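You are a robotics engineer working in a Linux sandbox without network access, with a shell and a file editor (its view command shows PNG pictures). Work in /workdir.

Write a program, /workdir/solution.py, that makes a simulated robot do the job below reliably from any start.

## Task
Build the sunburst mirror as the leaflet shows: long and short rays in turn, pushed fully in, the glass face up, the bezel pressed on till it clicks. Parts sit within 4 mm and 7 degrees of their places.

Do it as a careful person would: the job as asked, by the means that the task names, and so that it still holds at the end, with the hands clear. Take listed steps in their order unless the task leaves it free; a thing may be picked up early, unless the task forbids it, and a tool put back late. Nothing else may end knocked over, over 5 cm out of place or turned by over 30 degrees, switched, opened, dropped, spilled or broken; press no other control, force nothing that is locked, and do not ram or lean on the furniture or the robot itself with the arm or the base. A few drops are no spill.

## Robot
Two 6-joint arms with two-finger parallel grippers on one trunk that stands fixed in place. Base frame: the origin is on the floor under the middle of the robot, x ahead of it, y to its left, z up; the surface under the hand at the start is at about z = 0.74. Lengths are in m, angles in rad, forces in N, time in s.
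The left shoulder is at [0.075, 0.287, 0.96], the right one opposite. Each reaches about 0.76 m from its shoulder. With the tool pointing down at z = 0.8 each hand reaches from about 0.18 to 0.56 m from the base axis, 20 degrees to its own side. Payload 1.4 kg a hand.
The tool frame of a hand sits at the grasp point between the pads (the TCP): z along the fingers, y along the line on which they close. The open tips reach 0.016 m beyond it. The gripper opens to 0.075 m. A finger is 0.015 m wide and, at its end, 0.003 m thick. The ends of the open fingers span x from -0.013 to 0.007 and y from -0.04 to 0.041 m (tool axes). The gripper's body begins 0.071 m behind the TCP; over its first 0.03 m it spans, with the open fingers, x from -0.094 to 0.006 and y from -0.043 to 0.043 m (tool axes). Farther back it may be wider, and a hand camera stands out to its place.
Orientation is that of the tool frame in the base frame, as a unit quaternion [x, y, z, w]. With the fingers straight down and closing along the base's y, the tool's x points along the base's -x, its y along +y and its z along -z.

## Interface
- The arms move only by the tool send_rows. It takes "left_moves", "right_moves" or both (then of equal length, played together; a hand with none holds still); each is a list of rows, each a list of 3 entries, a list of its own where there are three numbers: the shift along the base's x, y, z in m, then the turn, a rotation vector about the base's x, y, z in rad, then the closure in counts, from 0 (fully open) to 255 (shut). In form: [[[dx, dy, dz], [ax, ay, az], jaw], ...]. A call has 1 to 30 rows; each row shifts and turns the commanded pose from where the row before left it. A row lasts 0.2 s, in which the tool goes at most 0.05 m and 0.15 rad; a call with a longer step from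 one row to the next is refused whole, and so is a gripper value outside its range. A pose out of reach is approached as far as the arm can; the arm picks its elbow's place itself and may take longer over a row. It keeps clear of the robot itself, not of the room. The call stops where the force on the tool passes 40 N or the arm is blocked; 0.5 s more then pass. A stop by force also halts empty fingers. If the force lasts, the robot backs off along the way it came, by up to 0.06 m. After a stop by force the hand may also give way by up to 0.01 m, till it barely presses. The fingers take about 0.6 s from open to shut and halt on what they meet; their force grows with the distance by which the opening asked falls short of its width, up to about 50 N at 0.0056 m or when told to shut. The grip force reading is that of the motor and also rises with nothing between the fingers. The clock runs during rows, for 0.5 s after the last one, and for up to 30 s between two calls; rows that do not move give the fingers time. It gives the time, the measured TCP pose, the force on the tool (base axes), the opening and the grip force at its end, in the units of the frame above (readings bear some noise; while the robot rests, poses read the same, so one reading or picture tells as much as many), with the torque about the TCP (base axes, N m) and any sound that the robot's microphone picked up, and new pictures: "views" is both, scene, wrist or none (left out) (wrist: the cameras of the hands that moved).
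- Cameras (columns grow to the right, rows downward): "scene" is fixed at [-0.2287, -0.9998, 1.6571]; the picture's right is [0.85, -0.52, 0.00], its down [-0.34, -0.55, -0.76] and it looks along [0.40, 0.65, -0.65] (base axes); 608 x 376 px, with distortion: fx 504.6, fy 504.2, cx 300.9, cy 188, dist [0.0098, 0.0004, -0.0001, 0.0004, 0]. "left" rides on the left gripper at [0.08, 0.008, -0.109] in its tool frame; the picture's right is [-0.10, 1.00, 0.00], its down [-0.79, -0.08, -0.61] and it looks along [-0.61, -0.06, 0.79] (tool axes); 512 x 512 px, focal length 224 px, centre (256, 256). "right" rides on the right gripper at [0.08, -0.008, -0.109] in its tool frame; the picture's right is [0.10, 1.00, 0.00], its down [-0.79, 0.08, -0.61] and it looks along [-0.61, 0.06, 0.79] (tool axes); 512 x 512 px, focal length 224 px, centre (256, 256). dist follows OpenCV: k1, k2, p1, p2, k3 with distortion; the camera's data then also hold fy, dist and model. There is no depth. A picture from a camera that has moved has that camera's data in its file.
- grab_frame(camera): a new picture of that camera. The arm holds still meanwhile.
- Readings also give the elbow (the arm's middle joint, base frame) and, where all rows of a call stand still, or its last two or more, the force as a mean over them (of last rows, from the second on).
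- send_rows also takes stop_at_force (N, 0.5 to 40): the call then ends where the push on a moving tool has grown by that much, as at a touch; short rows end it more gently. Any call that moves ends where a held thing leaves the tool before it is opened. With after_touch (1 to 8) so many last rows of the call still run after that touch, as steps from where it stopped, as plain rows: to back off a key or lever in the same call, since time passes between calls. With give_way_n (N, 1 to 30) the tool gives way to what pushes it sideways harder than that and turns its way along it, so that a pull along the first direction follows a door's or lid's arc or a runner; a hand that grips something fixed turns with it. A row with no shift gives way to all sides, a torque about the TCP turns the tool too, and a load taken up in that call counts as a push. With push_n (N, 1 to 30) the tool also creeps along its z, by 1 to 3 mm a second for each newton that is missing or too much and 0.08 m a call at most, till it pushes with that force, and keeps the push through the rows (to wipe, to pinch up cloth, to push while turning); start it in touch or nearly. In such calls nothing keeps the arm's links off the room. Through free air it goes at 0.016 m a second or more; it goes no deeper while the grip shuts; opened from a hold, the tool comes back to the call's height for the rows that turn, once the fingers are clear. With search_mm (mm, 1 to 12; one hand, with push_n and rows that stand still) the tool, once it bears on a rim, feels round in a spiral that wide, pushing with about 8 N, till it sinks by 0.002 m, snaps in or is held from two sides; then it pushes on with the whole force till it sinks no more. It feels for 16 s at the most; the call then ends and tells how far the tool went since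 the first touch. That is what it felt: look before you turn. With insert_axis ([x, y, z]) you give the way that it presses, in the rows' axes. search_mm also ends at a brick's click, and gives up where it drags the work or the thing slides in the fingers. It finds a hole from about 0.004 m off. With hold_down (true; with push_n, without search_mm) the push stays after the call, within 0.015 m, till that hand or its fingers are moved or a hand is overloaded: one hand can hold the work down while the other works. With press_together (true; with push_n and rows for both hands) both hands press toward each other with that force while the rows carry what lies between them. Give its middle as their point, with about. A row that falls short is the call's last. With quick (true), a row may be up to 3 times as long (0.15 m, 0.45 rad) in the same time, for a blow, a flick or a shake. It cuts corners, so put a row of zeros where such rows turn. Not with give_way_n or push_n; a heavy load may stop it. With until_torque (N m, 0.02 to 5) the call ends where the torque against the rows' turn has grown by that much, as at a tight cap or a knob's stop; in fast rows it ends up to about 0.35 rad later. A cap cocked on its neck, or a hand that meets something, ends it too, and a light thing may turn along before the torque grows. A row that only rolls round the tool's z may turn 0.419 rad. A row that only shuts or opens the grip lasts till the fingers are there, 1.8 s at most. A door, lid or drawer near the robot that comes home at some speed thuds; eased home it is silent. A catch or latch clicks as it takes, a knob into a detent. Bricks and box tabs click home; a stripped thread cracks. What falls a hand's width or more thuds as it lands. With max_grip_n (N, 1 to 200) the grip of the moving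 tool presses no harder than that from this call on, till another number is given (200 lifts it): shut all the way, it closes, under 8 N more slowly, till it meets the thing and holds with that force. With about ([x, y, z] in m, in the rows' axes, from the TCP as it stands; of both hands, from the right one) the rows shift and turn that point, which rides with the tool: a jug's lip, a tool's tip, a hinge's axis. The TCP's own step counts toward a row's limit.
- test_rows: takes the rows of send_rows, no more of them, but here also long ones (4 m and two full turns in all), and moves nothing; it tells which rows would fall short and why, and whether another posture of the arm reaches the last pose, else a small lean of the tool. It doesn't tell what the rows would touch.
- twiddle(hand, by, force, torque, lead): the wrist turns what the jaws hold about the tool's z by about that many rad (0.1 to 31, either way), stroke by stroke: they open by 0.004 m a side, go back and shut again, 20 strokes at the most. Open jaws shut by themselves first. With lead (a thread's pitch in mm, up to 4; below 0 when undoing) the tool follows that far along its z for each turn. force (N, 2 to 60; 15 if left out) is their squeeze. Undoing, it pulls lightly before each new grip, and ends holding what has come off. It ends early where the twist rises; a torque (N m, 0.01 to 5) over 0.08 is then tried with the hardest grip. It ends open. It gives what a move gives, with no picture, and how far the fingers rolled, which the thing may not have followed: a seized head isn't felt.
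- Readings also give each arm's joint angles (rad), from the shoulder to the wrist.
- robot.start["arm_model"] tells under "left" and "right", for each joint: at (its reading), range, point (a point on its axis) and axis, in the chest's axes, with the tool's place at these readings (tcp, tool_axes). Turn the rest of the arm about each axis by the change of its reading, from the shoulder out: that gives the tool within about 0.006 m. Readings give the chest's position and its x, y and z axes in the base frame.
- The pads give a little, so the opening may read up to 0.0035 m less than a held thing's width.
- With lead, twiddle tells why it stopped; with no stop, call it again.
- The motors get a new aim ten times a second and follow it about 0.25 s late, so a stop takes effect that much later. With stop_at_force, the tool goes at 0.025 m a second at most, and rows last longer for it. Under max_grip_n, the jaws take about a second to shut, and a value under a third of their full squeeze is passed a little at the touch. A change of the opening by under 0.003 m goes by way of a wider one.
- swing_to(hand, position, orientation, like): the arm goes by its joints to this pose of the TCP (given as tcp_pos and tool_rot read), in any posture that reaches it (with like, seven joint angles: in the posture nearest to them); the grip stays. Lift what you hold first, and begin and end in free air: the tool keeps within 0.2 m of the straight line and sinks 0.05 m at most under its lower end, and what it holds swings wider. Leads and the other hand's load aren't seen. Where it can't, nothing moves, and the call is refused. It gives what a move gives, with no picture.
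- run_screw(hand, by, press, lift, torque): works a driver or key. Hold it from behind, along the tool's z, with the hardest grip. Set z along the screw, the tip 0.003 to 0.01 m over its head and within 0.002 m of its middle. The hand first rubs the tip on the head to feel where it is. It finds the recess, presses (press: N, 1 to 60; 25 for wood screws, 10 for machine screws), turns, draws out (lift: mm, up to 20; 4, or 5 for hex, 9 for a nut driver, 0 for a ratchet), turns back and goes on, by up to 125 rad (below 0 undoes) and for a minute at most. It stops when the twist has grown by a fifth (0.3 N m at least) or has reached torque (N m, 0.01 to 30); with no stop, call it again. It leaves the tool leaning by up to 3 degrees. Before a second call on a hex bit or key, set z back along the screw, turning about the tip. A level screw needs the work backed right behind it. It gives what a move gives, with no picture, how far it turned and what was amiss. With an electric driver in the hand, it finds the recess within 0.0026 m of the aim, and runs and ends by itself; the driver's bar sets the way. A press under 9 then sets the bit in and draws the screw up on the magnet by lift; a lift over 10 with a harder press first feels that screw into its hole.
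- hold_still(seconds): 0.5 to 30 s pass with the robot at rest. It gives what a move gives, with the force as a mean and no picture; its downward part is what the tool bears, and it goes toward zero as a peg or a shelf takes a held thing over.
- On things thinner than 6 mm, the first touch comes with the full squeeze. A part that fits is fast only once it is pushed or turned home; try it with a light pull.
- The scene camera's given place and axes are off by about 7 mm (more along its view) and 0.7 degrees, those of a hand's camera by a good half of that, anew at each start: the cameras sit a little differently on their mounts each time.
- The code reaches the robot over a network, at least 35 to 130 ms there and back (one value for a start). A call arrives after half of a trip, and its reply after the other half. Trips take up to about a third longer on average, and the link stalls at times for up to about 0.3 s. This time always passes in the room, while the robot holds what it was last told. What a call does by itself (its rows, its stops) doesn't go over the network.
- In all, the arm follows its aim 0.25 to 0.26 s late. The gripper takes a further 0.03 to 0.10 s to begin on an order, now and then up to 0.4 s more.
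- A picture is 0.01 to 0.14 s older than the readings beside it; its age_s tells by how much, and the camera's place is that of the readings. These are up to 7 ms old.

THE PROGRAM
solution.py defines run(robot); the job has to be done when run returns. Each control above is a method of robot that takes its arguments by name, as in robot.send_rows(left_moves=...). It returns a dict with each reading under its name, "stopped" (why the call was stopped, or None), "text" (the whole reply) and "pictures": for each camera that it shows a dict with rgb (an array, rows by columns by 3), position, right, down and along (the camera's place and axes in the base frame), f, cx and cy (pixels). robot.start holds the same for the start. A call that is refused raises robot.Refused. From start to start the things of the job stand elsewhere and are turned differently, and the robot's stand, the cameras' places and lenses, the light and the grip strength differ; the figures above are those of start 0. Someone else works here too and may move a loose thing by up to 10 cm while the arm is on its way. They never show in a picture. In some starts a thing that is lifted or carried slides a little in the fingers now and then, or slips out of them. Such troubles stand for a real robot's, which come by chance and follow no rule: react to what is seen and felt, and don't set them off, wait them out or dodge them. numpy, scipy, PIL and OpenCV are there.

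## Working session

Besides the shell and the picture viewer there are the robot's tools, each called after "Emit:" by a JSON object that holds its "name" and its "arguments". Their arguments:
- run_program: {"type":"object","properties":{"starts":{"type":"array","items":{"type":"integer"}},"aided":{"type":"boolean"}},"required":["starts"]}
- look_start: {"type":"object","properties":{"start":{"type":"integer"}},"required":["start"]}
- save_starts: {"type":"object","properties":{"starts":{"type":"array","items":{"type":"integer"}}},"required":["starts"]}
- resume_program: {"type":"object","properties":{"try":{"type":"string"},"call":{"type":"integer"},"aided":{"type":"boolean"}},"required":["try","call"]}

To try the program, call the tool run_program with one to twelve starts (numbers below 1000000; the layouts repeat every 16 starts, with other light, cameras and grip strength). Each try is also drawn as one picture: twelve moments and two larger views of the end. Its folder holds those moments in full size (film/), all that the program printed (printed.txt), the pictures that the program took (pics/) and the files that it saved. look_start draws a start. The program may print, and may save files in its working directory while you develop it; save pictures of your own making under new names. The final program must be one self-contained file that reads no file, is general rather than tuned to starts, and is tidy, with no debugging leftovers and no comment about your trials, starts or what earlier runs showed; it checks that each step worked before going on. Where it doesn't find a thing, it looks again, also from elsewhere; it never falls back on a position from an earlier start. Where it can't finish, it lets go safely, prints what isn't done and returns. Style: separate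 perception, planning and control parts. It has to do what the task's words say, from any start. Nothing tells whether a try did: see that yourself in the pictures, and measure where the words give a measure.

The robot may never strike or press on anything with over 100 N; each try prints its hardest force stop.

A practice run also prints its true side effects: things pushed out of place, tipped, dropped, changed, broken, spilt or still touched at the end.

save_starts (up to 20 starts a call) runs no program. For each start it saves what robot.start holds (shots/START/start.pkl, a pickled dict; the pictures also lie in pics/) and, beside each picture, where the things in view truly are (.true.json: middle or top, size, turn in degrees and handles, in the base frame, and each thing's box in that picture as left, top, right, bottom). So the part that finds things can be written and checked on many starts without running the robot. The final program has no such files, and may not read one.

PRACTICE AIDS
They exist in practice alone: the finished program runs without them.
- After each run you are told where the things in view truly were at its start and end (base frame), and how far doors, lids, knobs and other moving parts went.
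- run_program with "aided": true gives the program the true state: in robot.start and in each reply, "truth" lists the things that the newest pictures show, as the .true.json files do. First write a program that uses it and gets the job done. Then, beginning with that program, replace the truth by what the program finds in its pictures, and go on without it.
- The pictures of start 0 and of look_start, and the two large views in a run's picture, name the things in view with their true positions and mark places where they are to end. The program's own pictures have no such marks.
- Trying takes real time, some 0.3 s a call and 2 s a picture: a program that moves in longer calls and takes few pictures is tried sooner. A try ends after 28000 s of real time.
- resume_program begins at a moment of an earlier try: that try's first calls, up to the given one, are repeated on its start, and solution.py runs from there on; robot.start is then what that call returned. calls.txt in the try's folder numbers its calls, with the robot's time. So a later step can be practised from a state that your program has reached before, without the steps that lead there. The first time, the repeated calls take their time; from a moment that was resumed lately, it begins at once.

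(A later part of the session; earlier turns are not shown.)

```bash
cd /workdir; cat src/p4_job.py
```

```text
class Hands:
    """What the two arms can do with the parts. One works at a time while the other rests aside."""

    def __init__(self, robot):
        self.arms = {side: Arm(robot, side) for side in SIDES}
        self.arm = self.arms["left"]
        self.scene = Scene()
        chains = {side: arm.chain for side, arm in self.arms.items()}
        self.planner = Planner(self.scene, chains, robot.start["chest position"])
        self.view = None

    def use(self, side):
        if side != self.arm.side:
            self.rest()
            self.arm = self.arms[side]
        return self.arm

    def heard_click(self):
        return any(sound in arm.heard for arm in self.arms.values() for sound in ("snap", "click"))

    def rest(self):
        self.travel(stance(self.arm.sign, *REST))

    def rise(self):
        """Takes the hand, with what it holds, up and clear of the parts."""
        arm, hand = self.arm, self.arm.hand
        base = arm.held.pose[2, 3] if arm.held else hand[2, 3]
        lack = TABLE_Z + self.planner.hover - base
        if lack > 0.015 and not arm.held:
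            arm.move(backed_off(hand, lack), speed=0.07, roughly=True)
        elif lack > 0.015:
            low, shift = raised(hand, 0.017), self.planner.way_out(arm.held) * (base < TABLE_Z + 0.015)
            way = [low, pose((*shift, 0)) @ low] if shift.any() else []
            arm.move(*way, pose((*shift, lack)) @ hand, speed=0.07, roughly=True)

    def travel(self, goal, opening=None):
        self.rise()
        self.arm.opening = self.arm.opening if opening is None else opening
        self.arm.move(*self.planner.route(self.arm.hand, goal), roughly=True)

    def look(self, afresh=True):
        """Brings the hand, what it holds and the scene up to date, and returns the parts in view.
        After a small move it can build on the last look instead of starting afresh."""
        arm = self.arm
        if afresh:
            arm.adopt(arm.chain.forward(arm.angles))
        view = self.view = arm.view()
        seen = self.scene.observe(view, levelling(0.002, 0.006 if afresh else 0.002), arm.held)
        arm.adopt(view.hand)
        if arm.held:
            self._check_grip()
            view = view.without([self.scene.hub] if arm.held.pose[2, 3] < TABLE_Z + 0.018 else [])
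            view.edges(arm.held, 3)
            if afresh or arm.held.support < 0.55:
                view.fit([arm.held], SLIPPING, reaches=(12, 6, 3, 2))
                arm.in_hand = inverse(view.hand) @ arm.held.pose
        return seen

    def find(self, part, afresh=True):
        if part not in self.look(afresh):
            self.scene.doubt(part)
            raise Failure(f"the {NAMES[part.kind]} is not where it was")

    def line_up(self, point, goal, tolerance):
        """Looks and trims until a frame on the held part is at a pose in the hub's frame."""
        for _ in range(3):
            self.find(self.scene.hub, afresh=False)
            if not self.arm.trim(self.arm.in_hand @ point, self.scene.hub.pose @ goal, tolerance):
                return

    def _check_grip(self):
        kind = self.arm.held.kind
        if not -0.003 < self.arm.width - GRIP_WIDTH[kind] < 0.006:
            raise Failure(f"the {NAMES[kind]} is not in the fingers as it should be")

    def reach(self, part, grasp):
        """Brings the open fingers round a part."""
        arm, opening = self.arm, opening_for(part.kind, slant_of(part.kind, grasp))
        for _ in range(3):
            expected = part.pose @ grasp
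            self.travel(self.planner.lookout(part, expected), max(opening, 0.05))
            self.find(part)
            hand = part.pose @ grasp
            change = twist_between(expected, hand)
            if length(change[3:]) > 0.4 or length(change[:3]) > 0.03:
                break
            if length(change[:3]) < 0.015:
                arm.opening, near = opening, backed_off(hand, 0.024)
                detour = [poised(hand)] if length((poised(hand) - arm.hand)[:2, 3]) > 0.025 else []
                arm.move(*detour, near, speed=0.08, roughly=True)
                arm.trim(np.eye(4), near, (0.003, 0.002, 0.006, 0.0012 / opening, 0.04, 0.04))
                return arm.move(hand, speed=0.035, free=False)
        raise Failure(f"the {NAMES[part.kind]} has moved")

    def grip(self, part):
        arm = self.arm
        arm.set_jaws(0)
        grasp = inverse(part.pose) @ arm.hand
        arm.held, arm.in_hand = part, inverse(slanted(grasp, -slant_of(part.kind, grasp)))
        part.pose, part.solids = arm.hand @ arm.in_hand, SOLIDS[part.kind]
        self._check_grip()

    def release(self, gap=0.012):
        self.arm.held = None
        self.arm.set_jaws(self.arm.width + gap)

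    def take(self, part, move):
        if move.side is None:
            self.scene.doubt(part)
            raise Failure(f"no arm can move the {NAMES[part.kind]}")
        self.use(move.side)
        self.planner.misses.append(part.pose @ move.grasp)
        self.reach(part, move.grasp)
        self.grip(part)
        self.planner.misses.pop()

    def carry_over(self, target):
        """Takes the held part to above a pose and makes sure that no loose part has got there."""
        self.travel(raised(target, TABLE_Z + HOVER - target[2, 3]) @ inverse(self.arm.in_hand))
        self.look()
        if self.planner.is_taken(self.arm.held, target):
            raise Failure(f"the place for the {NAMES[self.arm.held.kind]} is taken")

    def set_down(self, target):
        arm, part = self.arm, self.arm.held
        hand = target @ inverse(arm.in_hand)
        arm.move(raised(hand, np.clip(arm.hand[2, 3] - hand[2, 3], 0.004, 0.024)), speed=0.08)
        arm.move(raised(hand, -0.002), speed=0.025, free=False)
        self.release()
        part.pose = Part.lying(part.kind, part.xy, part.yaw).pose

    def park(self, part):
        """Moves a part out of the work area."""
        move = self.planner.parking_move(part)
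        self.take(part, move)
        self.scene.detach(part)
        self.carry_over(move.target)
        self.set_down(move.target)

    def slide_hub(self, turn, favoured):
        """Slides the hub by its collar to the work spot, turning it on the way."""
        hub = self.scene.hub
        target = level_pose(self.planner.spot, 0, hub.yaw + turn)
        self.take(hub, self.planner.move(hub, {side: ([target], [side != favoured]) for side in SIDES}))
        if self.planner.in_the_way():
            raise Failure("a part has got in the hub's way")
        arm, self.arm.held = self.arm, None
        height = arm.hand[2, 3] - TABLE_Z
        end = target @ inverse(arm.in_hand)
        arm.move(raised(end, TABLE_Z + height - end[2, 3]), speed=0.07, pivot=np.zeros(3), force=(0, 0, 1), free=False)
        reached = arm.hand @ arm.in_hand
        self.scene.place_hub(level_pose(reached[:2, 3], 0, yaw_of(reached)))
        self.release()
        self.rise()
        self.find(hub)

    def lay_aside(self, rolls):
        """Sets the held part down on a free place, rolled about its x as far as the arm can, by one of these angles."""
        arm, part = self.arm, self.arm.held
        targets, costs = self.planner.parking(part)
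        hands = np.concatenate([targets @ pose((0, 0, 0.01 * abs(roll)), (roll, 0, 0)) for roll in rolls]) @ inverse(arm.in_hand)
        costs = np.concatenate([costs - 30 * abs(roll) for roll in rolls])
        hand = self.planner.best_pose(hands, OPENING[part.kind], [part], [arm.side], costs)[1]
        self.travel(raised(hand, HOVER))
        self.set_down(hand @ arm.in_hand)

    def let_go(self):
        """Leaves whatever the hand holds on a safe place and draws the hand back.
        A ray that is held on edge is tipped over as it is set down."""
        arm, part = self.arm, self.arm.held
        if part in self.scene.loose and arm.width > 0.006:
            in_socket = part.kind in BLADE and length(part.pose[:2, 3] - self.scene.hub.xy) < HUB_RADIUS + TENON + 0.004
            if part.kind in BLADE and arm.width < RAY_THICKNESS + 0.001 and not in_socket:
                self.lay_aside((0.85, -0.85, 0))
            elif part.pose[2, 3] > TABLE_Z + 0.018:
                self.lay_aside((0,))
            else:
                self.set_down(Part.lying(part.kind, part.xy + 0.028 * in_socket * heading(part.yaw), part.yaw).pose)
        elif part or arm.opening == 0:
            self.scene.doubt(part)
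            self.release()
        self.rise()


# ======================================================================================
# The job
# ======================================================================================

class Builder:
    """The steps of the leaflet."""

    ATTEMPTS = 7
    HOME, NEARLY_HOME = 0.0012, 0.003
    FEELING_HEIGHTS = [(-0.0009, -0.0015), (-0.0009, 0.0002), (-0.002, 0.001)]

    def __init__(self, robot):
        self.hands = Hands(robot)
        self.scene, self.planner = self.hands.scene, self.hands.planner
        self.start_pictures = robot.start["pictures"]
        self.given_up = 0  # how many parts the last search left unfound
        self.clicked = self.checked = False

    def build(self):
        self.survey()
        self.persist(self.study_hub)
        self.fit_rays()
        self.persist(self.fit_mirror)
        self.persist(self.fit_bezel)
        self.home_rays((0.002, 0.0025, 0.003))

    def persist(self, step, *arguments):
        """Repeats a step, after freeing the hand and a fresh look, until it works."""
        for attempt in range(self.ATTEMPTS):
            try:
                if attempt:
                    self.recover()
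                return step(*arguments)
            except Failure:
                if attempt == self.ATTEMPTS - 1:
                    raise

    def recover(self):
        hands = self.hands
        hands.let_go()
        with suppress(Failure):
            hands.travel(backed_off(hands.arm.hand, max(TABLE_Z + 0.11 - hands.arm.hand[2, 3], 0)), FULL_OPENING)
        hands.look()
        if self.scene.missing() > self.given_up:
            self.look_around()

    def survey(self):
        """Looks over the table with both hands, and learns their errors from the same pictures."""
        shots = []
        for arm in self.hands.arms.values():
            arm.move(stance(arm.sign, *REST))
        for arm in self.hands.arms.values():
            pictures, postures = [], []
            for place in SURVEY:
                arm.move(stance(arm.sign, *place))
                pictures.append(arm.picture())
                postures.append(arm.angles)
            arm.tint = table_tint(pictures)
            arm.mount = find_mount(pictures, arm.mount, arm.tint)
            for picture, angles in zip(pictures + [self.start_pictures[arm.side]], postures + [arm.chain.zero]):
                view = View(picture, arm.chain.forward(angles), arm.mount, arm.tint, FULL_OPENING)
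                shots.append((arm.chain, angles, view, level_roughly(view)))
        calibrate(shots)
        distances = {part: length(part.centre - view.camera[:3, 3]) for *_, view, found in shots for part in found}
        for part in sorted(distances, key=distances.get):
            self.scene.note(part, close=False)
        for *_, view, found in shots:
            self.scene.space.add(view, found)
        self.planner.choose_spot()

    def look_around(self):
        """Looks from one place after another until no part is missing."""
        hands = self.hands
        sides = sorted(SIDES, key=lambda side: side != hands.arm.side)
        for side, place in [*product(sides, SEARCH), *product(sides[::-1], SURVEY)]:
            hands.travel(stance(hands.use(side).sign, *place), FULL_OPENING)
            seen = hands.look()
            self.scene.space.add(hands.view, seen)
            if not self.scene.missing():
                break
        self.given_up = self.scene.missing()

    def search(self, kind):
        """Looks around if parts have gone missing. Returns those of this kind that are not yet fitted."""
        def wanted():
            return [part for part in self.scene.parts() if part.kind == kind and part not in self.scene.fitted.values()]

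        self.given_up = min(self.given_up, self.scene.missing())
        if self.scene.missing() > self.given_up or not wanted():
            self.look_around()
        if not wanted():
            raise Failure(f"no {NAMES[kind]} can be found")
        return wanted()

    def study_hub(self):
        """Finds the sockets from the side and learns the grain, by which they are known from above."""
        hands, hub = self.hands, self.search("hub")[0]
        last = None
        for aside, height, lean in ((0.155, 0.14, 0.68), (0.135, 0.155, 0.55), (0.18, 0.14, 0.7), (0.16, 0.17, 0.5)):
            views = [viewpoint(hub.xy, azimuth, aside, height, lean, hands.arm.mount) for azimuth in np.arange(-1.6, 1.7, 0.2)]
            side, hand = self.planner.best_pose(views, FULL_OPENING)
            hands.use(side)
            hands.travel(hand, FULL_OPENING)
            hands.find(hub)
            turn, plainness = socket_turn(hands.view, hub)
            if plainness > 0.04:
                if last is not None and abs(turn) < 0.02:
                    self.scene.place_hub(hub.pose @ pose(turn=(0, 0, turn / 2)))
                    self.scene.grain.learn(hands.view, hub)
                    return
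                turn += SOCKET_STEP * round((self.scene.grain.axis(hands.view, hub) - turn) / SOCKET_STEP)
                self.scene.place_hub(hub.pose @ pose(turn=(0, 0, turn)))
                last = turn
        raise Failure("the sockets of the hub cannot be made out")

    def clear_work_area(self):
        for _ in range(2 * SOCKETS):
            if not self.planner.in_the_way():
                return
            self.persist(self.park_one)

    def park_one(self):
        for part in self.planner.in_the_way()[:1]:
            self.hands.park(part)

    def fit_rays(self):
        """Fills the empty sockets, the long rays first."""
        for _ in range(3):
            for kind in sorted(ray_kind(number) for number in range(SOCKETS) if number not in self.scene.fitted):
                self.persist(self.fit_ray, kind)
            self.home_rays((0.0015, 0.0023, 0.003))
            if len(self.scene.rays()) == SOCKETS:
                return
        raise Failure("the rays do not stay in")

    def fit_ray(self, kind):
        hands, scene, planner = self.hands, self.scene, self.planner
        self.search(kind)
        self.clear_work_area()
        ray = planner.next_ray(self.search(kind), hands.arm.side)
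        side = self.feeding_side(ray)
        number = self.present_socket(kind, side)
        hands.take(ray, planner.move(ray, {side: ([lane(scene.socket(number))], [0])}))
        hands.carry_over(lane(scene.socket(number)))
        for heights in self.FEELING_HEIGHTS:
            self.lay_in_lane(ray, number)
            self.grip_level(ray)
            if any(self.enter_socket(ray, number, height) for height in heights) and self.push_home(ray, number):
                hands.release()
                return scene.attach(ray, number)
        self.lay_in_lane(ray, number)
        raise Failure("a ray does not find its socket")

    def feeding_side(self, ray):
        """The arm that is to feed a ray. One that is awkward to take straight to a lane is first laid nearer."""
        move = self.planner.feeding_move(ray, self.hands.arm.side)
        if move.cost > 1.5 and move.cost >= 1 + self.planner.parking_move(ray).cost:
            self.hands.park(ray)
            move = self.planner.feeding_move(ray, self.hands.arm.side)
        return move.side or self.hands.arm.side

    def present_socket(self, kind, side):
        """Turns an empty socket to an arm's lane and returns its number."""
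        for _ in range(5):
            number, turn = self.planner.next_socket(kind, side)
            if abs(turn) < np.radians(9) and length(self.scene.hub.xy - self.planner.spot) < 0.014:
                return number
            self.hands.slide_hub(np.clip(turn, -1.7, 1.7), side)
        raise Failure("the hub does not follow the hand")

    def check_lane(self, ray, number):
        miss = twist_between(ray.pose, lane(self.scene.socket(number)))
        if length(miss[:2]) > 0.025 or abs(miss[5]) > 0.25:
            raise Failure("the hub has moved")

    def lay_in_lane(self, ray, number):
        self.check_lane(ray, number)
        self.hands.set_down(lane(self.scene.socket(number)))

    def grip_level(self, ray):
        """Takes a ray anew as it lies in the lane, so that the table gives its height and level."""
        hands, arm = self.hands, self.hands.arm
        miss = twist_between(arm.hand, ray.pose @ RAY_GRIP)
        if length(miss[:3]) > 0.005 or length(miss[3:]) > 0.06:
            hands.reach(ray, RAY_GRIP)
        hands.grip(ray)
        hands.find(self.scene.hub)
        ray.pose = Part.lying(ray.kind, ray.xy, ray.yaw).pose
        hands.view.fit([ray])
        arm.in_hand = inverse(arm.hand) @ ray.pose

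    def enter_socket(self, ray, number, height):
        """Lifts the held ray and feels up the hub's side with its tenon. Returns whether that slips in."""
        hands, scene, arm = self.hands, self.scene, self.hands.arm
        self.check_lane(ray, number)
        end, start = pose((-TENON, 0, 0)), socket_in_hub(number) @ pose((0.004, 0, height), (0, -0.01, 0))
        arm.move(scene.hub.pose @ start @ inverse(arm.in_hand @ end), speed=0.03)
        hands.line_up(end, start, (0.0035, 0.001, 0.0008, 0.04, 0.025, 0.025))
        socket = scene.socket(number)
        for path in feeling_paths(height):
            arm.feel(arm.in_hand @ end, transform(socket, path))
            hands.find(scene.hub, afresh=False)
            if scene.gap(ray, number) < TENON - 0.0035:
                return True
        return False

    def push_in(self, number, height=0.0):
        """Pushes the held ray in until its shoulder shoves the hub along."""
        arm = self.hands.arm
        arm.move(self.scene.socket(number) @ pose((-0.005, 0, height)) @ inverse(arm.in_hand), speed=0.025, free=False)

    def push_home(self, ray, number):
        """Pushes until the held ray is seen to be home. Returns whether it got there."""
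        for height in (0, -0.0008, 0.0008):
            self.push_in(number, height)
            self.hands.find(self.scene.hub, afresh=False)
            if not self.HOME < self.scene.gap(ray, number) < 0.012:
                break
        return self.scene.gap(ray, number) < self.NEARLY_HOME

    def home_rays(self, allowed_gaps):
        """Pushes in again the rays that have worked loose, round by round, until none is seen to stand off."""
        self.checked = False
        for allowed in allowed_gaps:
            standing_off = [number for number, gap in self.persist(self.inspect_rays).items() if gap > allowed]
            if not standing_off:
                self.checked = True
                return
            for number in sorted(standing_off, key=lambda number: -self.hands.arm.sign * self.scene.socket(number)[1, 3]):
                with suppress(Failure):
                    self.reseat_ray(number)
                self.hands.let_go()

    def inspect_rays(self):
        """Measures from above how far each ray stands off its socket."""
        hands, scene = self.hands, self.scene
        gaps = {number: [] for number in scene.rays()}
        first, second = sorted(SIDES, key=lambda side: side != hands.arm.side)
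        stations = []
        for side in (first, first, second, second, second, first):
            points = [scene.fitted[number].point for number in scene.rays() if len(gaps[number]) < 2]
            if not points:
                break
            stations.append(self.planner.overlook(side, hands.use(side).mount, points, stations))
            hands.travel(stations[-1], FULL_OPENING)
            hands.find(scene.hub)
            for number, gap in scene.measure_rays(hands.view).items():
                gaps[number].append(gap)
        return {number: np.median(gaps[number] or [np.inf]) for number in scene.rays()}

    def reseat_ray(self, number):
        ray, hands = self.scene.fitted[number], self.hands
        offers = {side: ([self.scene.socket(number)], [0.3 * (side != hands.arm.side)]) for side in SIDES}
        hands.take(ray, self.planner.move(ray, offers))
        self.push_in(number)
        hands.release()
        self.scene.attach(ray, number)

    def stack(self, kind, heights):
        """Fetches a round part and lowers it on to the middle of the hub, lining it up at these heights."""
        hands, scene = self.hands, self.scene
        part = self.search(kind)[-1]
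        seats = [level_pose(scene.hub.xy, HUB_TOP, part.yaw + turn) for turn in np.arange(-3, 3, 0.5)]
        move = self.planner.move(part, dict.fromkeys(SIDES, (seats, np.zeros(len(seats)))))
        hands.take(part, move)
        hands.carry_over(move.target)
        arm, tolerance = hands.arm, (0.0007, 0.0007, 0.0012, 0.025, 0.025, 0.06)
        seat = pose((0, 0, HUB_TOP), (0, 0, yaw_of(move.target) - scene.hub.yaw))
        arm.move(scene.hub.pose @ raised(seat, heights[0] + 0.002) @ inverse(arm.in_hand), speed=0.04)
        for height in heights:
            hands.line_up(np.eye(4), raised(seat, height), tolerance)
        arm.trim(arm.in_hand, scene.hub.pose @ raised(seat, 0.001), tolerance)
        hands.release(0.006)
        scene.attach(part, kind)

    def fit_mirror(self):
        if "mirror" not in self.scene.fitted:
            self.stack("mirror", [0.006])
        self.settle_mirror()

    def settle_mirror(self):
        """Jogs the mirror between loose fingers, two ways, so that it drops from the collar's rim into it."""
        hands, hub, mirror = self.hands, self.scene.hub, self.scene.fitted["mirror"]
        arm = hands.arm
        azimuth = np.arctan2(*(hub.xy - arm.chain.shoulder)[::-1])
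        for turn in (-0.8, 0.8):
            hands.reach(mirror, pose((0, 0, 0.006), (0, 0, azimuth + turn - mirror.yaw)))
            arm.set_jaws(2 * MIRROR_RADIUS + 0.003)
            middle = level_pose(hub.xy, HUB_TOP + 0.006, azimuth + turn)
            arm.move(*[middle @ pose((0, aside, 0)) for aside in (0.006, -0.006, 0)], speed=0.02, free=False)
            arm.set_jaws(FULL_OPENING)

    def fit_bezel(self):
        """Puts the bezel on and presses it. If it does not click, it comes off again and the mirror is settled anew."""
        if "bezel" not in self.scene.fitted:
            for arm in self.hands.arms.values():
                arm.heard = ""
            self.stack("bezel", [0.018, 0.008])
        self.clicked = any(self.press_bezel(turn) for turn in (-0.7, 0.8))
        if not self.clicked:
            self.hands.park(self.scene.fitted["bezel"])
            self.settle_mirror()
            raise Failure("the bezel does not click")

    def press_bezel(self, turn):
        """Presses on two sides of the bezel, harder and harder. Returns whether it has clicked."""
        hands, hub, arm = self.hands, self.scene.hub, self.hands.arm
        yaw = np.arctan2(*(hub.xy - arm.chain.shoulder)[::-1]) + turn * arm.sign
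        hands.travel(level_pose(hub.xy, self.planner.hover, yaw), 0.066)
        hands.find(hub)
        top = level_pose(hub.xy, HUB_TOP + BEZEL_TOP, yaw)
        arm.move(raised(top, 0.012), top, speed=0.04, free=False)
        for force in (8, 15, 22, 29):
            arm.follow([arm.angles], force=(0, 0, -force))
            if hands.heard_click():
                break
        arm.move(raised(arm.hand, 0.04), speed=0.05, roughly=True)
        return hands.heard_click()

    def undone(self):
        rays = SOCKETS - len(self.scene.rays())
        steps = {f"fitting {rays} of the rays": rays, "checking that the rays are fully in": not self.checked,
                 "laying the mirror in": "mirror" not in self.scene.fitted, "pressing the bezel on": not self.clicked}
        return [step for step, open_ in steps.items() if open_]


def run(robot):
    builder = Builder(robot)
    try:
        builder.build()
    except (Failure, robot.Refused) as failure:
        print(f"Stopped: {failure}.")
    for step in (builder.hands.let_go, builder.hands.rest):
        with suppress(Failure, robot.Refused):
            step()
    print("Not done: " + "; ".join(builder.undone()) + "." if builder.undone() else "The sunburst mirror is built.")
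```

```bash
cd /workdir; cat src/p0_base.py src/p2_planning.py
```

```text
"""Builds the sunburst mirror: six long rays, six short rays, the glass, the bezel."""
from contextlib import suppress
from copy import copy
from dataclasses import dataclass
from itertools import product

import cv2
import numpy as np
from scipy import ndimage
from scipy.optimize import least_squares
from scipy.spatial.transform import Rotation

# ======================================================================================
# Geometry of the parts and of the robot
# ======================================================================================
# Poses are 4 x 4 matrices in the base frame. The frame of a hand lies between the ends of
# its fingers: x points away from the hand's camera and z points up the fingers.
# The frame of a ray lies at the middle of its shoulder, with x towards its point.
# The frame of a round part lies at the middle of its underside.

TABLE_Z = 0.74
SIDES = {"left": 1, "right": -1}
NAMES = {"hub": "hub", "long": "long ray", "short": "short ray", "mirror": "mirror", "bezel": "bezel"}

HUB_RADIUS, HUB_TOP = 0.064, 0.022
SOCKETS, SOCKET_Z, SOCKET_WIDTH = 12, 0.011, 0.011
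SOCKET_STEP = 2 * np.pi / SOCKETS
BLADE = {"long": 0.0783, "short": 0.0501}
TENON, RAY_WIDTH, RAY_THICKNESS = 0.021, 0.0164, 0.012
MIRROR_RADIUS, MIRROR_TOP = 0.029, 0.014
BEZEL_RADIUS, BEZEL_BORE, BEZEL_TOP = 0.047, 0.024, 0.025

# Sections through a finger: z, least x, greatest x, thickness.
FINGER = np.array([(0.0, -0.0053, 0.0068, 0.0027), (0.0285, -0.007, 0.0272, 0.0065), (0.08, -0.0095, 0.064, 0.0245)])
FULL_OPENING = 0.075
ROW_SECONDS = 0.2


class Failure(Exception):
    """A step did not work."""


def pose(position=(0, 0, 0), turn=(0, 0, 0)):
    """The pose with this position and rotation vector."""
    matrix = np.eye(4)
    matrix[:3, :3] = cv2.Rodrigues(np.asarray(turn, float))[0]
    matrix[:3, 3] = position
    return matrix


def level_pose(xy, height, yaw):
    """The upright pose at a height above the table."""
    return pose((xy[0], xy[1], TABLE_Z + height), (0, 0, yaw))


def inverse(matrix):
    return np.linalg.inv(matrix)


def transform(matrix, points):
    shift = matrix[:3, 3] if matrix.ndim == 2 else matrix[..., None, :3, 3]
    return np.asarray(points) @ np.swapaxes(matrix[..., :3, :3], -1, -2) + shift


def raised(matrix, height):
    return pose((0, 0, height)) @ matrix


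def twist_between(start, end):
    """Shift and rotation vector, in base axes, that lead from one pose to another."""
    turn = Rotation.from_matrix(end[..., :3, :3] @ np.swapaxes(start[..., :3, :3], -1, -2))
    return np.concatenate([end[..., :3, 3] - start[..., :3, 3], turn.as_rotvec()], axis=-1)


def twisted(start, twist):
    end = pose(turn=twist[3:]) @ start
    end[:3, 3] = start[:3, 3] + twist[:3]
    return end


def yaw_of(matrix):
    return np.arctan2(matrix[1, 0] - matrix[0, 1], matrix[0, 0] + matrix[1, 1])


def heading(angle):
    return np.array([np.cos(angle), np.sin(angle)])


def wrap(angle, period=2 * np.pi):
    return (angle + period / 2) % period - period / 2


def length(vector):
    return np.linalg.norm(vector, axis=-1)


HAND_IN_TOOL = pose((0.001, 0, 0.016), (0, np.pi, 0))
WRIST_IN_HAND = np.array([0.045, 0.0, 0.0])


class Chain:
    """The kinematics of one arm, with the errors that calibration finds in its joints."""

    JOINTS = [0, 1, 3, 4, 5, 6]
    MARGINS = np.array([0.1, 0.1, 0.62, 0.09, 0.1, 0.08])
    WORTH = np.array([1, 1, 0.4, 1, 1, 1])  # of the room to a limit: a nearly straight elbow adds little reach
    # An offset for each joint, the sag of three of them, and a shift of the whole arm.
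    ERROR_SPREAD = np.array([0.012, 0.02, 0.02, 0.04, 0.03, 0.04, 0.015, 0.015, 0.015, 0.012, 0.004, 0.005])

    def __init__(self, start, side):
        model = start["arm_model"][side]
        chest, chest_axes = np.array(start["chest position"]), np.array(start["chest axes"])
        self.sign = SIDES[side]
        self.zero = np.array(model["at"])[self.JOINTS]
        self.low, self.high = np.array(model["range"])[self.JOINTS].T
        self.limits = self.low + self.MARGINS, self.high - np.minimum(self.MARGINS, 0.1)
        self.points = np.array(model["point"])[self.JOINTS] @ chest_axes + chest
        axes = np.array(model["axis"])[self.JOINTS] @ chest_axes
        self.axes = axes / length(axes)[:, None]
        self.skews = np.cross(np.eye(3), self.axes[:, None])
        tool_turn = Rotation.from_matrix((np.array(model["tool_axes"]) @ chest_axes).T)
        self.hand = pose(model["tcp"] @ chest_axes + chest, tool_turn.as_rotvec()) @ HAND_IN_TOOL
        self.shoulder = self.points[0, :2]
        self.errors = np.zeros(len(self.ERROR_SPREAD))

    def nominal(self, angles):
        """Hand pose and Jacobian of the faultless arm, for one or many sets of angles."""
        change = (angles - self.zero)[..., None, None]
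        turns = np.eye(3) + np.sin(change) * self.skews + (1 - np.cos(change)) * (self.skews @ self.skews)
        steps = np.zeros(angles.shape + (4, 4))
        steps[..., :3, :3], steps[..., 3, 3] = turns, 1
        steps[..., :3, 3] = self.points - (turns @ self.points[..., None])[..., 0]
        for joint in range(1, 6):
            steps[..., joint, :, :] = steps[..., joint - 1, :, :] @ steps[..., joint, :, :]
        hand = steps[..., 5, :, :] @ self.hand
        axes = (steps[..., :3, :3] @ self.axes[..., None])[..., 0]
        points = (steps[..., :3, :3] @ self.points[..., None])[..., 0] + steps[..., :3, 3]
        columns = np.concatenate([np.cross(axes, hand[..., None, :3, 3] - points), axes], axis=-1)
        return hand, np.swapaxes(columns, -1, -2)

    def _calibrated(self, angles):
        links = angles + self.errors[:6]
        links[..., 1:4] += self.errors[6:9] * np.sin(np.cumsum(angles[..., 1:4], axis=-1))
        hand, jacobian = self.nominal(links)
        hand[..., :3, 3] += self.errors[9:]
        return hand, jacobian

    def forward(self, angles):
        return self._calibrated(angles)[0]

    def jacobian(self, angles):
        return self._calibrated(angles)[1]

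    def solve(self, hands):
        """Motor angles for one or many hand poses, and the room (rad) left to the limits."""
        wrist = hands[..., :2, 3] + hands[..., :2, :3] @ (WRIST_IN_HAND + (0, 0, 0.18)) - self.shoulder
        azimuth = np.arctan2(wrist[..., 1], wrist[..., 0])
        yaw = np.arctan2(-hands[..., 0, 1], hands[..., 1, 1])
        angles = np.zeros(azimuth.shape + (6,)) + (0, 0.7, 1.6, 0.85, np.pi / 2, 0)
        angles[..., 0], angles[..., 5] = -self.sign * azimuth, self.sign * wrap(yaw - azimuth)
        for _ in range(16):
            reached, jacobian = self._calibrated(angles)
            miss = twist_between(reached, hands)
            if np.abs(miss).max() < 1e-5:
                break
            across = np.swapaxes(jacobian, -1, -2)
            step = np.linalg.solve(across @ jacobian + 1e-5 * np.eye(6), across @ miss[..., None])[..., 0]
            angles = angles + step / np.maximum(1, np.abs(step).max(axis=-1, keepdims=True) / 0.4)
        room = np.minimum(angles - self.limits[0], self.limits[1] - angles)
        return angles, np.where(np.abs(miss).max(axis=-1) < 1e-3, (room * self.WORTH).min(axis=-1), -1.0)

    def nearest(self, hand):
        """This pose or, if it is out of reach, the nearest at about its height that is not."""
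        angles, room = self.solve(hand)
        if room >= 0:
            return hand
        fit = least_squares(lambda angles: twist_between(self.forward(angles), hand) / (0.01, 0.01, 0.002, 0.1, 0.1, 0.1),
                            np.clip(angles, *self.limits), bounds=self.limits)
        return self.forward(fit.x)


# ======================================================================================
# Planning
# ======================================================================================

HOVER = 0.055  # height of the fingertips between two places
TRUNK_CORNER = np.array([0.16, 0.42, -0.108])  # of the plate that bears the arms, from the chest
FOOT_RADIUS = 0.045  # of an arm, where it stands on that plate
FEED_ANGLE = np.radians(62)  # from here, on its own side, an arm feeds a ray by its first joint alone

OPENING = {"long": 0.03, "short": 0.03, "hub": FULL_OPENING, "mirror": FULL_OPENING, "bezel": 0.044}
GRIP_WIDTH = {"long": 0.016, "short": 0.016, "hub": 0.064, "mirror": 0.0565, "bezel": 0.021}
RAY_GRIP = pose((0.018, 0, -0.004))
SLANTS = (0, 0.35, -0.35, 0.7, -0.7)  # a loose ray that is gripped aslant swings round between the fingers

# Stances of the left hand: x, y, height, yaw and forward lean in degrees.
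REST = (0.27, 0.36, 0.17, 0, 0)
SURVEY = [(0.28, 0.14, 0.18, -15, 0), (0.39, 0.10, 0.17, -25, 20), (0.38, 0.16, 0.15, -95, 5),
          (0.39, 0.38, 0.17, 10, 20), (0.37, 0.36, 0.16, 85, 5), REST]
SEARCH = [(0.31, 0.44, 0.14, 55, 0), (0.41, 0.44, 0.13, 40, 10), (0.42, 0.26, 0.12, -5, 20),
          (0.41, 0.10, 0.12, -45, 10), (0.32, 0.08, 0.14, -75, 0), (0.29, 0.26, 0.14, -60, 0), (0.3, 0.26, 0.14, 70, 0)]


def stance(sign, x, y, height, yaw, lean):
    return level_pose((x, sign * y), height, sign * np.radians(yaw)) @ pose(turn=(0, -np.radians(lean), 0))


def backed_off(hand, distance):
    return hand @ pose((0, 0, distance))


def poised(hand):
    """The pose from which a hand looks at the place that it is about to reach."""
    upward = hand[2, :3] * (1, 0, 1)
    return hand @ pose(HOVER * upward / length(upward))


def shortfall(value, wanted, scale):
    """A cost that grows as a value falls below what is wanted."""
    return (np.maximum(wanted - value, 0) / scale) ** 2


def resemblance(hands, others):
    """How much each of these hand poses is like the others."""
    scale = np.repeat((0.04, 0.35), 3)
    return sum(np.exp(-np.sum((twist_between(other, hands) / scale) ** 2, axis=-1)) for other in others)


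def _grasps(kind):
    """The ways to hold a part, as hand poses in its frame, and how much each is to be avoided."""
    turns = [pose(turn=(0, 0, angle)) for angle in np.arange(24) * np.pi / 12]
    if kind in BLADE:
        upright = [(pose((shift, 0, 0)) @ RAY_GRIP @ turns[half], 20 * abs(shift) + half / 40)
                   for shift in (0, -0.009, 0.007, 0.02) for half in (0, 12) if shift < 0.3 * BLADE[kind]]
    elif kind == "bezel":
        wall = (BEZEL_RADIUS + BEZEL_BORE) / 2
        upright = [(turn @ pose((-0.004, sign * wall, 0.016)), 0) for turn in turns for sign in (1, -1)]
    else:
        upright = [(raised(turn, HUB_TOP - 0.005 if kind == "hub" else 0.005), 0) for turn in turns]
    leans = product(np.radians([0, 12, -12, 24, -24, -35]), np.radians([0, 10, -10, 20, -20] if kind in BLADE else [0]))
    hands, costs = [], []
    for (hand, cost), (pitch, roll) in product(upright, leans):
        if np.hypot(pitch, roll) < np.radians(40):
            # Only the lower corner of a leaning fingertip meets the hub's low collar.
            ahead = -np.clip(0.015 * pitch, -0.005, 0.005) * (kind == "hub")
            hands.append(hand @ pose((ahead, 0, 0.002 * abs(pitch) + 0.004 * abs(roll)), (roll, 0, 0)) @ pose(turn=(0, pitch, 0)))
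            costs.append(cost + abs(pitch) * (1 if kind in BLADE else 4) + 3 * abs(roll) + 8 * roll ** 2)
    return np.array(hands), np.array(costs)


GRASPS = {kind: _grasps(kind) for kind in SOLIDS}


def slanted(grasps, slant):
    """Grasps turned about the upright through their fingertips."""
    turned = pose(turn=(0, 0, slant)) @ grasps
    turned[..., :3, 3] = grasps[..., :3, 3]
    return turned


def slant_of(kind, grasp):
    return wrap(np.arctan2(-grasp[0, 1], grasp[1, 1]), np.pi) * (kind in BLADE)


def opening_for(kind, slant):
    return OPENING[kind] + 0.03 * abs(slant)


def hand_points(opening):
    """Points on the fingers, the gripper's body and the camera."""
    points = [*product((-0.006, 0.044, 0.094), (-0.064, 0, 0.064), (0.08, 0.12)),
              *product((-0.1, -0.06), (-0.03, 0.03), (0.108, 0.16))]
    for z in (0, 0.008, 0.016, 0.028, 0.045, 0.062):
        near, far, thickness = (np.interp(z, FINGER[:, 0], column) for column in FINGER[:, 1:].T)
        points += product((near, (near + far) / 2, far), np.outer((1, -1), (opening / 2, opening / 2 + thickness)).flat, [z])
    return np.array(points)


WRIST_POINTS = np.array([WRIST_IN_HAND + (*0.05 * heading(angle), z) for angle in np.arange(6) for z in (0.2, 0.29)])


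def distance_to(discs, points):
    """The distance from each point to the nearest of the posts that stand on these discs."""
    least = np.ones(points.shape[:-1])
    for x, y, top, radius in discs:
        aside = np.hypot(points[..., 0] - x, points[..., 1] - y) - radius
        least = np.minimum(least, aside if points.shape[-1] == 2 else np.maximum(aside, points[..., 2] - top))
    return least


def straight_path(chain, start, hand, speed, pivot, corners):
    """Joint goals, one per row, that take the hand to a pose. Seen from above, the pivot goes
    straight; seen from the side, so does the lowest of the corners. Both ride on the hand."""
    end, room = chain.solve(hand)
    if room < -0.04:
        raise Failure(f"an arm cannot reach {hand[:3, 3].round(3).tolist()}")
    distance = max(length(hand[:3, 3] - chain.forward(start)[:3, 3]), 0.2 * np.abs(end - start)[3:].max())
    blend = np.linspace(start, end, int(distance / (speed * ROW_SECONDS)) + 2)
    hands = chain.forward(blend)
    places = np.c_[transform(hands, [pivot])[:, 0, :2], transform(hands, corners)[..., 2].min(axis=1)]
    hands[:, :3, 3] += np.linspace(places[0], places[-1], len(places)) - places
    path, room = chain.solve(hands)
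    return np.where(room[:, None] > -0.08, path, blend)[1:]


def motion_of(jacobian, hand, held):
    """How a frame that rides on the hand shifts and turns with each joint."""
    lever = (hand @ held - hand)[:3, 3]
    return np.r_[jacobian[:3] + np.cross(jacobian[3:].T, lever).T, jacobian[3:]]


def trimming_step(motion, miss, scatter):
    """The small joint step that best makes up for a miss. Every joint that moves adds its
    scatter, so as few as will do are used."""
    best, least = np.zeros(6), miss @ miss
    for moving in np.array(list(product((0, 1), repeat=6)))[1:]:
        step = np.linalg.lstsq(motion * moving, miss, rcond=None)[0] * moving
        left = np.sum((miss - motion @ step) ** 2) + np.sum((motion * moving * scatter) ** 2)
        if left < least and np.all(np.abs(step) >= moving * np.maximum(scatter, 0.002)):
            best, least = step, left
    return best


def feeling_paths(height):
    """Two stretches of places for a tenon's end, in the frame of its socket. It wags in a little
    too low and rises, the more so the harder it presses, since the wrist gives way downwards."""
    steps = np.arange(-3, 27)
    rise = np.interp(steps, (0, 1, 5, 12, 26), (0, 0.0003, 0.0005, 0.002, 0.0052))
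    wag = 0.0007 * np.sin(np.maximum(steps, 0) * np.pi / 2)
    return np.split(np.c_[0.001 - 0.0007 * steps, wag, height + rise], [16])


@dataclass
class Move:
    side: str
    grasp: np.ndarray
    target: np.ndarray
    cost: float


class Planner:
    """Chooses arms, grasps, places and routes."""

    def __init__(self, scene, chains, chest):
        self.scene, self.chains = scene, chains
        self.trunk = chest + TRUNK_CORNER
        self.spot = None
        self.misses = []  # hand poses at which a grasp went wrong

    def choose_spot(self):
        """Finds where between the arms there is room to build the sunburst."""
        space, places = self.scene.space, np.outer(np.arange(0.3, 0.46, 0.005), (1, 0))
        cost = (shortfall(space.clearance(places), 0.18, 0.01) + shortfall(places[:, 0] - space.front, 0.15, 0.03)
                + ((places[:, 0] - 0.36) / 0.05) ** 2)
        self.spot = places[np.argmin(cost)]

    def _obstacles(self, spared):
        return [disc for part in self.scene.parts() if part not in spared for disc in part.footprint()]

    def _trunk_clearance(self, side, points):
        """How far each set of points stays from the trunk's plate and the foot of an arm."""
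        to_plate = (np.abs(points) - self.trunk).max(axis=-1)
        return np.minimum(to_plate, length(points[..., :2] - self.chains[side].shoulder) - FOOT_RADIUS).min(axis=-1)

    def hand_cost(self, side, hands, opening, spared=()):
        """How awkward these poses are for a hand that may touch the spared parts; infinite if out of reach."""
        chain, space, body = self.chains[side], self.scene.space, hand_points(opening)
        angles, room = chain.solve(hands)
        fine = room > 0
        cost = np.full(len(hands), np.inf)
        if fine.any():
            points, as_read = transform(hands[fine], body), transform(chain.nominal(angles[fine])[0], body)
            xy, height = points[..., :2], points[..., 2] - TABLE_Z
            to_trunk = self._trunk_clearance(side, np.concatenate([points, as_read], axis=1))
            to_overhang = np.where(np.abs(height - space.OVERHEAD) < 0.022, space.clearance(xy, True), 1).min(axis=-1)
            to_clutter = (space.clearance(xy) + 0.3 * np.maximum(height - 0.06, 0)).min(axis=-1)
            to_wall = space.before_wall(transform(hands[fine], WRIST_POINTS + (0, 0, HOVER))).min(axis=-1)
            cost[fine] = (shortfall(distance_to(self._obstacles(spared), points).min(axis=-1), 0.008, 0.003)
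                          + shortfall(to_clutter, 0.025, 0.015) + shortfall(to_overhang, 0.02, 0.03)
                          + shortfall(to_trunk, 0.025, 0.007) + shortfall(to_wall, 0.03, 0.015)
                          + shortfall(room[fine], 0.12, 0.08) + 0.05 * angles[fine, 5] ** 2
                          + np.where((to_trunk > 0.008) & (to_wall > 0), 0, np.inf))
        return cost

    def crowding(self, part, poses):
        """How much a part would press on other things at each of these poses on the table."""
        discs = part.footprint(poses)
        xy, radius = discs[..., :2], discs[0, 0, 3]
        return (shortfall(self.scene.space.clearance(xy).min(axis=1) - radius, 0.02, 0.01)
                + shortfall(distance_to(self._obstacles([part]), xy).min(axis=1) - radius, 0.002, 0.005))

    def is_taken(self, part, target):
        discs = part.footprint(target)
        return np.min(distance_to(self._obstacles([part, *self.scene.assembly()]), discs[:, :2]) - discs[:, 3]) < 0.004

    def best_pose(self, hands, opening, spared=(), sides=tuple(SIDES), bias=0):
        """The arm and the one of these hand poses that suit each other best."""
        costs = np.array([self.hand_cost(side, np.array(hands), opening, spared) + bias for side in sides])
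        if not np.isfinite(costs.min()):
            raise Failure("no arm reaches the hub")
        side, index = np.unravel_index(np.argmin(costs), costs.shape)
        return sides[side], hands[index]

    def move(self, part, offers):
        """The best way to take a part to one of the poses on offer: for each arm, poses and their costs."""
        grasps, awkward = GRASPS[part.kind]
        assembly = self.scene.assembly()
        slants = SLANTS if part.kind in BLADE and part in self.scene.loose else [0]
        best = Move(None, None, None, np.inf)
        for slant, (side, (targets, costs)) in product(slants, offers.items()):
            if best.cost < 3 * abs(slant):
                break
            hands = part.pose @ slanted(grasps, slant)
            taking = (awkward + resemblance(hands, self.misses)
                      + self.hand_cost(side, hands, opening_for(part.kind, slant), assembly if part.kind == "hub" else [part]))
            if slant:
                taking += 2 * abs(slant) + self.crowding(part, hands @ inverse(grasps))
            chosen = np.argsort(taking)[:min(600 // len(targets), np.isfinite(taking).sum())]
            if len(chosen):
                ends = (np.array(targets)[:, None] @ grasps[chosen]).reshape(-1, 4, 4)
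                putting = self.hand_cost(side, ends, OPENING[part.kind], [part, *assembly]).reshape(len(targets), -1)
                total = taking[chosen] + putting + np.array(costs)[:, None]
                target, grasp = np.unravel_index(np.argmin(total), total.shape)
                if total.min() < best.cost:
                    best = Move(side, slanted(grasps[chosen[grasp]], slant), targets[target], total.min())
        return best

    def parking_move(self, part):
        return self.move(part, dict.fromkeys(SIDES, self.parking(part)))

    def feeding_move(self, ray, favoured):
        """The best way to take a ray to the lane of one of the arms."""
        return self.move(ray, {side: ([lane(level_pose(self.spot, 0, sign * FEED_ANGLE) @ socket_in_hub(0))],
                                      [0.5 * (side != favoured)]) for side, sign in SIDES.items()})

    def next_ray(self, rays, side):
        """The ray that lies handiest for an arm."""
        return min(rays, key=lambda ray: length(ray.xy - self.spot - (0, 0.2 * SIDES[side]))
                   + 0.2 * sum(length(miss[:2, 3] - ray.xy) < 0.04 for miss in self.misses))

    def _work_area(self):
        """Discs that cover the sunburst, the lanes for feeding it and the hub's way there."""
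        sweep = HUB_RADIUS + BLADE["long"] + 0.008
        area = [(*self.spot, 0, sweep)] + [(*self.spot + 0.14 * heading(sign * FEED_ANGLE), 0, 0.045) for sign in (1, -1)]
        width = sweep if self.scene.fitted else HUB_RADIUS + 0.004
        if length(self.scene.hub.xy - self.spot) > 0.03:
            area += [(*place, 0, width) for place in np.linspace(self.scene.hub.xy, self.spot, 8)]
        return area

    def in_the_way(self):
        """The loose parts that are propped up, then those in the work area, the outermost first."""
        area = self._work_area()
        gaps = {part: np.min(distance_to(area, part.footprint()[:, :2]) - part.footprint()[:, 3]) for part in self.scene.loose}
        return sorted((part for part in gaps if gaps[part] < 0.006 or part.propped), key=lambda part: -gaps[part] - part.propped)

    def parking(self, part):
        """Free poses for a part outside the work area, with their costs."""
        space = self.scene.space
        places = np.mgrid[space.front + 0.04:0.56:0.02, -0.56:0.56:0.02].reshape(2, -1).T
        yaws = part.yaw + np.radians([0, 45, -45, 90, -90] if part.kind in BLADE else [0, 60, -60])
        poses = np.repeat([Part.lying(part.kind, np.zeros(2), yaw).pose for yaw in yaws], len(places), axis=0)
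        places = np.tile(places, (len(yaws), 1))
        poses[:, :2, 3] += places
        discs = part.footprint(poses)
        xy, radius = discs[..., :2], discs[0, 0, 3]
        reach = np.min([length(places - chain.shoulder) for chain in self.chains.values()], axis=0)
        cost = (shortfall(distance_to(self._obstacles([part]) + self._work_area(), xy).min(axis=1) - radius, 0.026, 0.007)
                + shortfall(space.clearance(xy, True).min(axis=1) - radius, 0.03, 0.015)
                + shortfall(xy[..., 0].min(axis=1) - radius - space.front, 0.04, 0.015)
                + shortfall(0.44, reach, 0.04) + shortfall(places[:, 0], 0.29, 0.04) + 4 * length(places - part.xy))
        best = np.argsort(cost)[:40]
        return poses[best], cost[best]

    def next_socket(self, kind, side):
        """The empty socket for this kind of ray that is nearest to an arm's lane, and the turn to there."""
        turns = {number: wrap(SIDES[side] * FEED_ANGLE - yaw_of(self.scene.socket(number)))
                 for number in range(SOCKETS) if ray_kind(number) == kind and number not in self.scene.fitted}
        number = min(turns, key=lambda number: abs(turns[number]))
        return number, turns[number]

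    def lookout(self, part, hand):
        """From where a hand looks before it reaches for a part. Its fingers must not hide the hub."""
        inward = self.scene.hub.xy - hand[:2, 3]
        hiding = part.kind in BLADE and part not in self.scene.loose and inward @ hand[:2, 0] > 0
        return pose((*0.6 * inward, self.hover)) @ hand if hiding else poised(hand)

    def overlook(self, side, mount, points, earlier):
        """The hand pose, unlike the earlier ones, from which a camera above the hub sees most of these points."""
        hands = np.array([viewpoint(self.scene.hub.xy, azimuth, aside, 0.23, lean, mount) for azimuth in np.arange(-2.6, 2.7, 0.2)
                          for aside, lean in product((-0.03, 0.01, 0.05), (0, -0.12, -0.24, -0.36))])
        local = transform(inverse(hands @ mount), points)
        across, down = np.abs(local[..., 0] / local[..., 2]), local[..., 1] / local[..., 2]
        past_fingers = down < np.interp(across, (0.35, 0.6), (-0.2, 0.3))
        shown = np.sum(past_fingers & (across < 1.05) & (down > -1.05), axis=1)
        return self.best_pose(hands, FULL_OPENING, sides=[side], bias=4 * resemblance(hands, earlier) - 0.5 * shown)[1]

    def way_out(self, part):
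        """The shift that takes a barely lifted part from under anything that may overhang it."""
        shifts = np.array([size * heading(angle) for size in (0, 0.02, 0.04, 0.06) for angle in np.arange(16) * np.pi / 8])
        discs = part.footprint()
        xy, radius = discs[:, :2] + shifts[:, None], discs[0, 3]
        tall = [disc for disc in self._obstacles([part]) if disc[2] > TABLE_Z + RAY_THICKNESS + 0.001]
        cost = (shortfall(self.scene.space.clearance(xy, True).min(axis=1) - radius, 0.035, 0.015)
                + shortfall(distance_to(tall, xy).min(axis=1) - radius, 0.006, 0.002) + 10 * length(shifts))
        return shifts[np.argmin(cost)]

    @property
    def hover(self):
        """The height at which a hand passes over all parts."""
        return HOVER + 0.03 * ("bezel" in self.scene.fitted)

    def route(self, start, goal):
        """Poses that lead from one place above the table to another, higher where clutter is near."""
        line = np.linspace(start[:2, 3], goal[:2, 3], 20)
        cluttered = length(line[0] - line[-1]) > 0.06 and self.scene.space.clearance(line, True)[4:-4].min() < 0.04
        level = TABLE_Z + (0.1 if cluttered else self.hover)
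        return [raised(hand, level - hand[2, 3]) for hand in (start, goal) if hand[2, 3] < level - 0.015] + [goal]


def lane(socket):
    """Where a ray lies on the table, ready for this socket."""
    return socket @ pose((TENON + 0.012, 0, RAY_THICKNESS / 2 - SOCKET_Z))


def viewpoint(target, azimuth, aside, height, lean, mount):
    """The hand pose whose camera is so far before and above a place on the table."""
    return level_pose(target - aside * heading(azimuth), height, azimuth) @ pose(turn=(0, -lean, 0)) @ pose(-mount[:3, 3])
```

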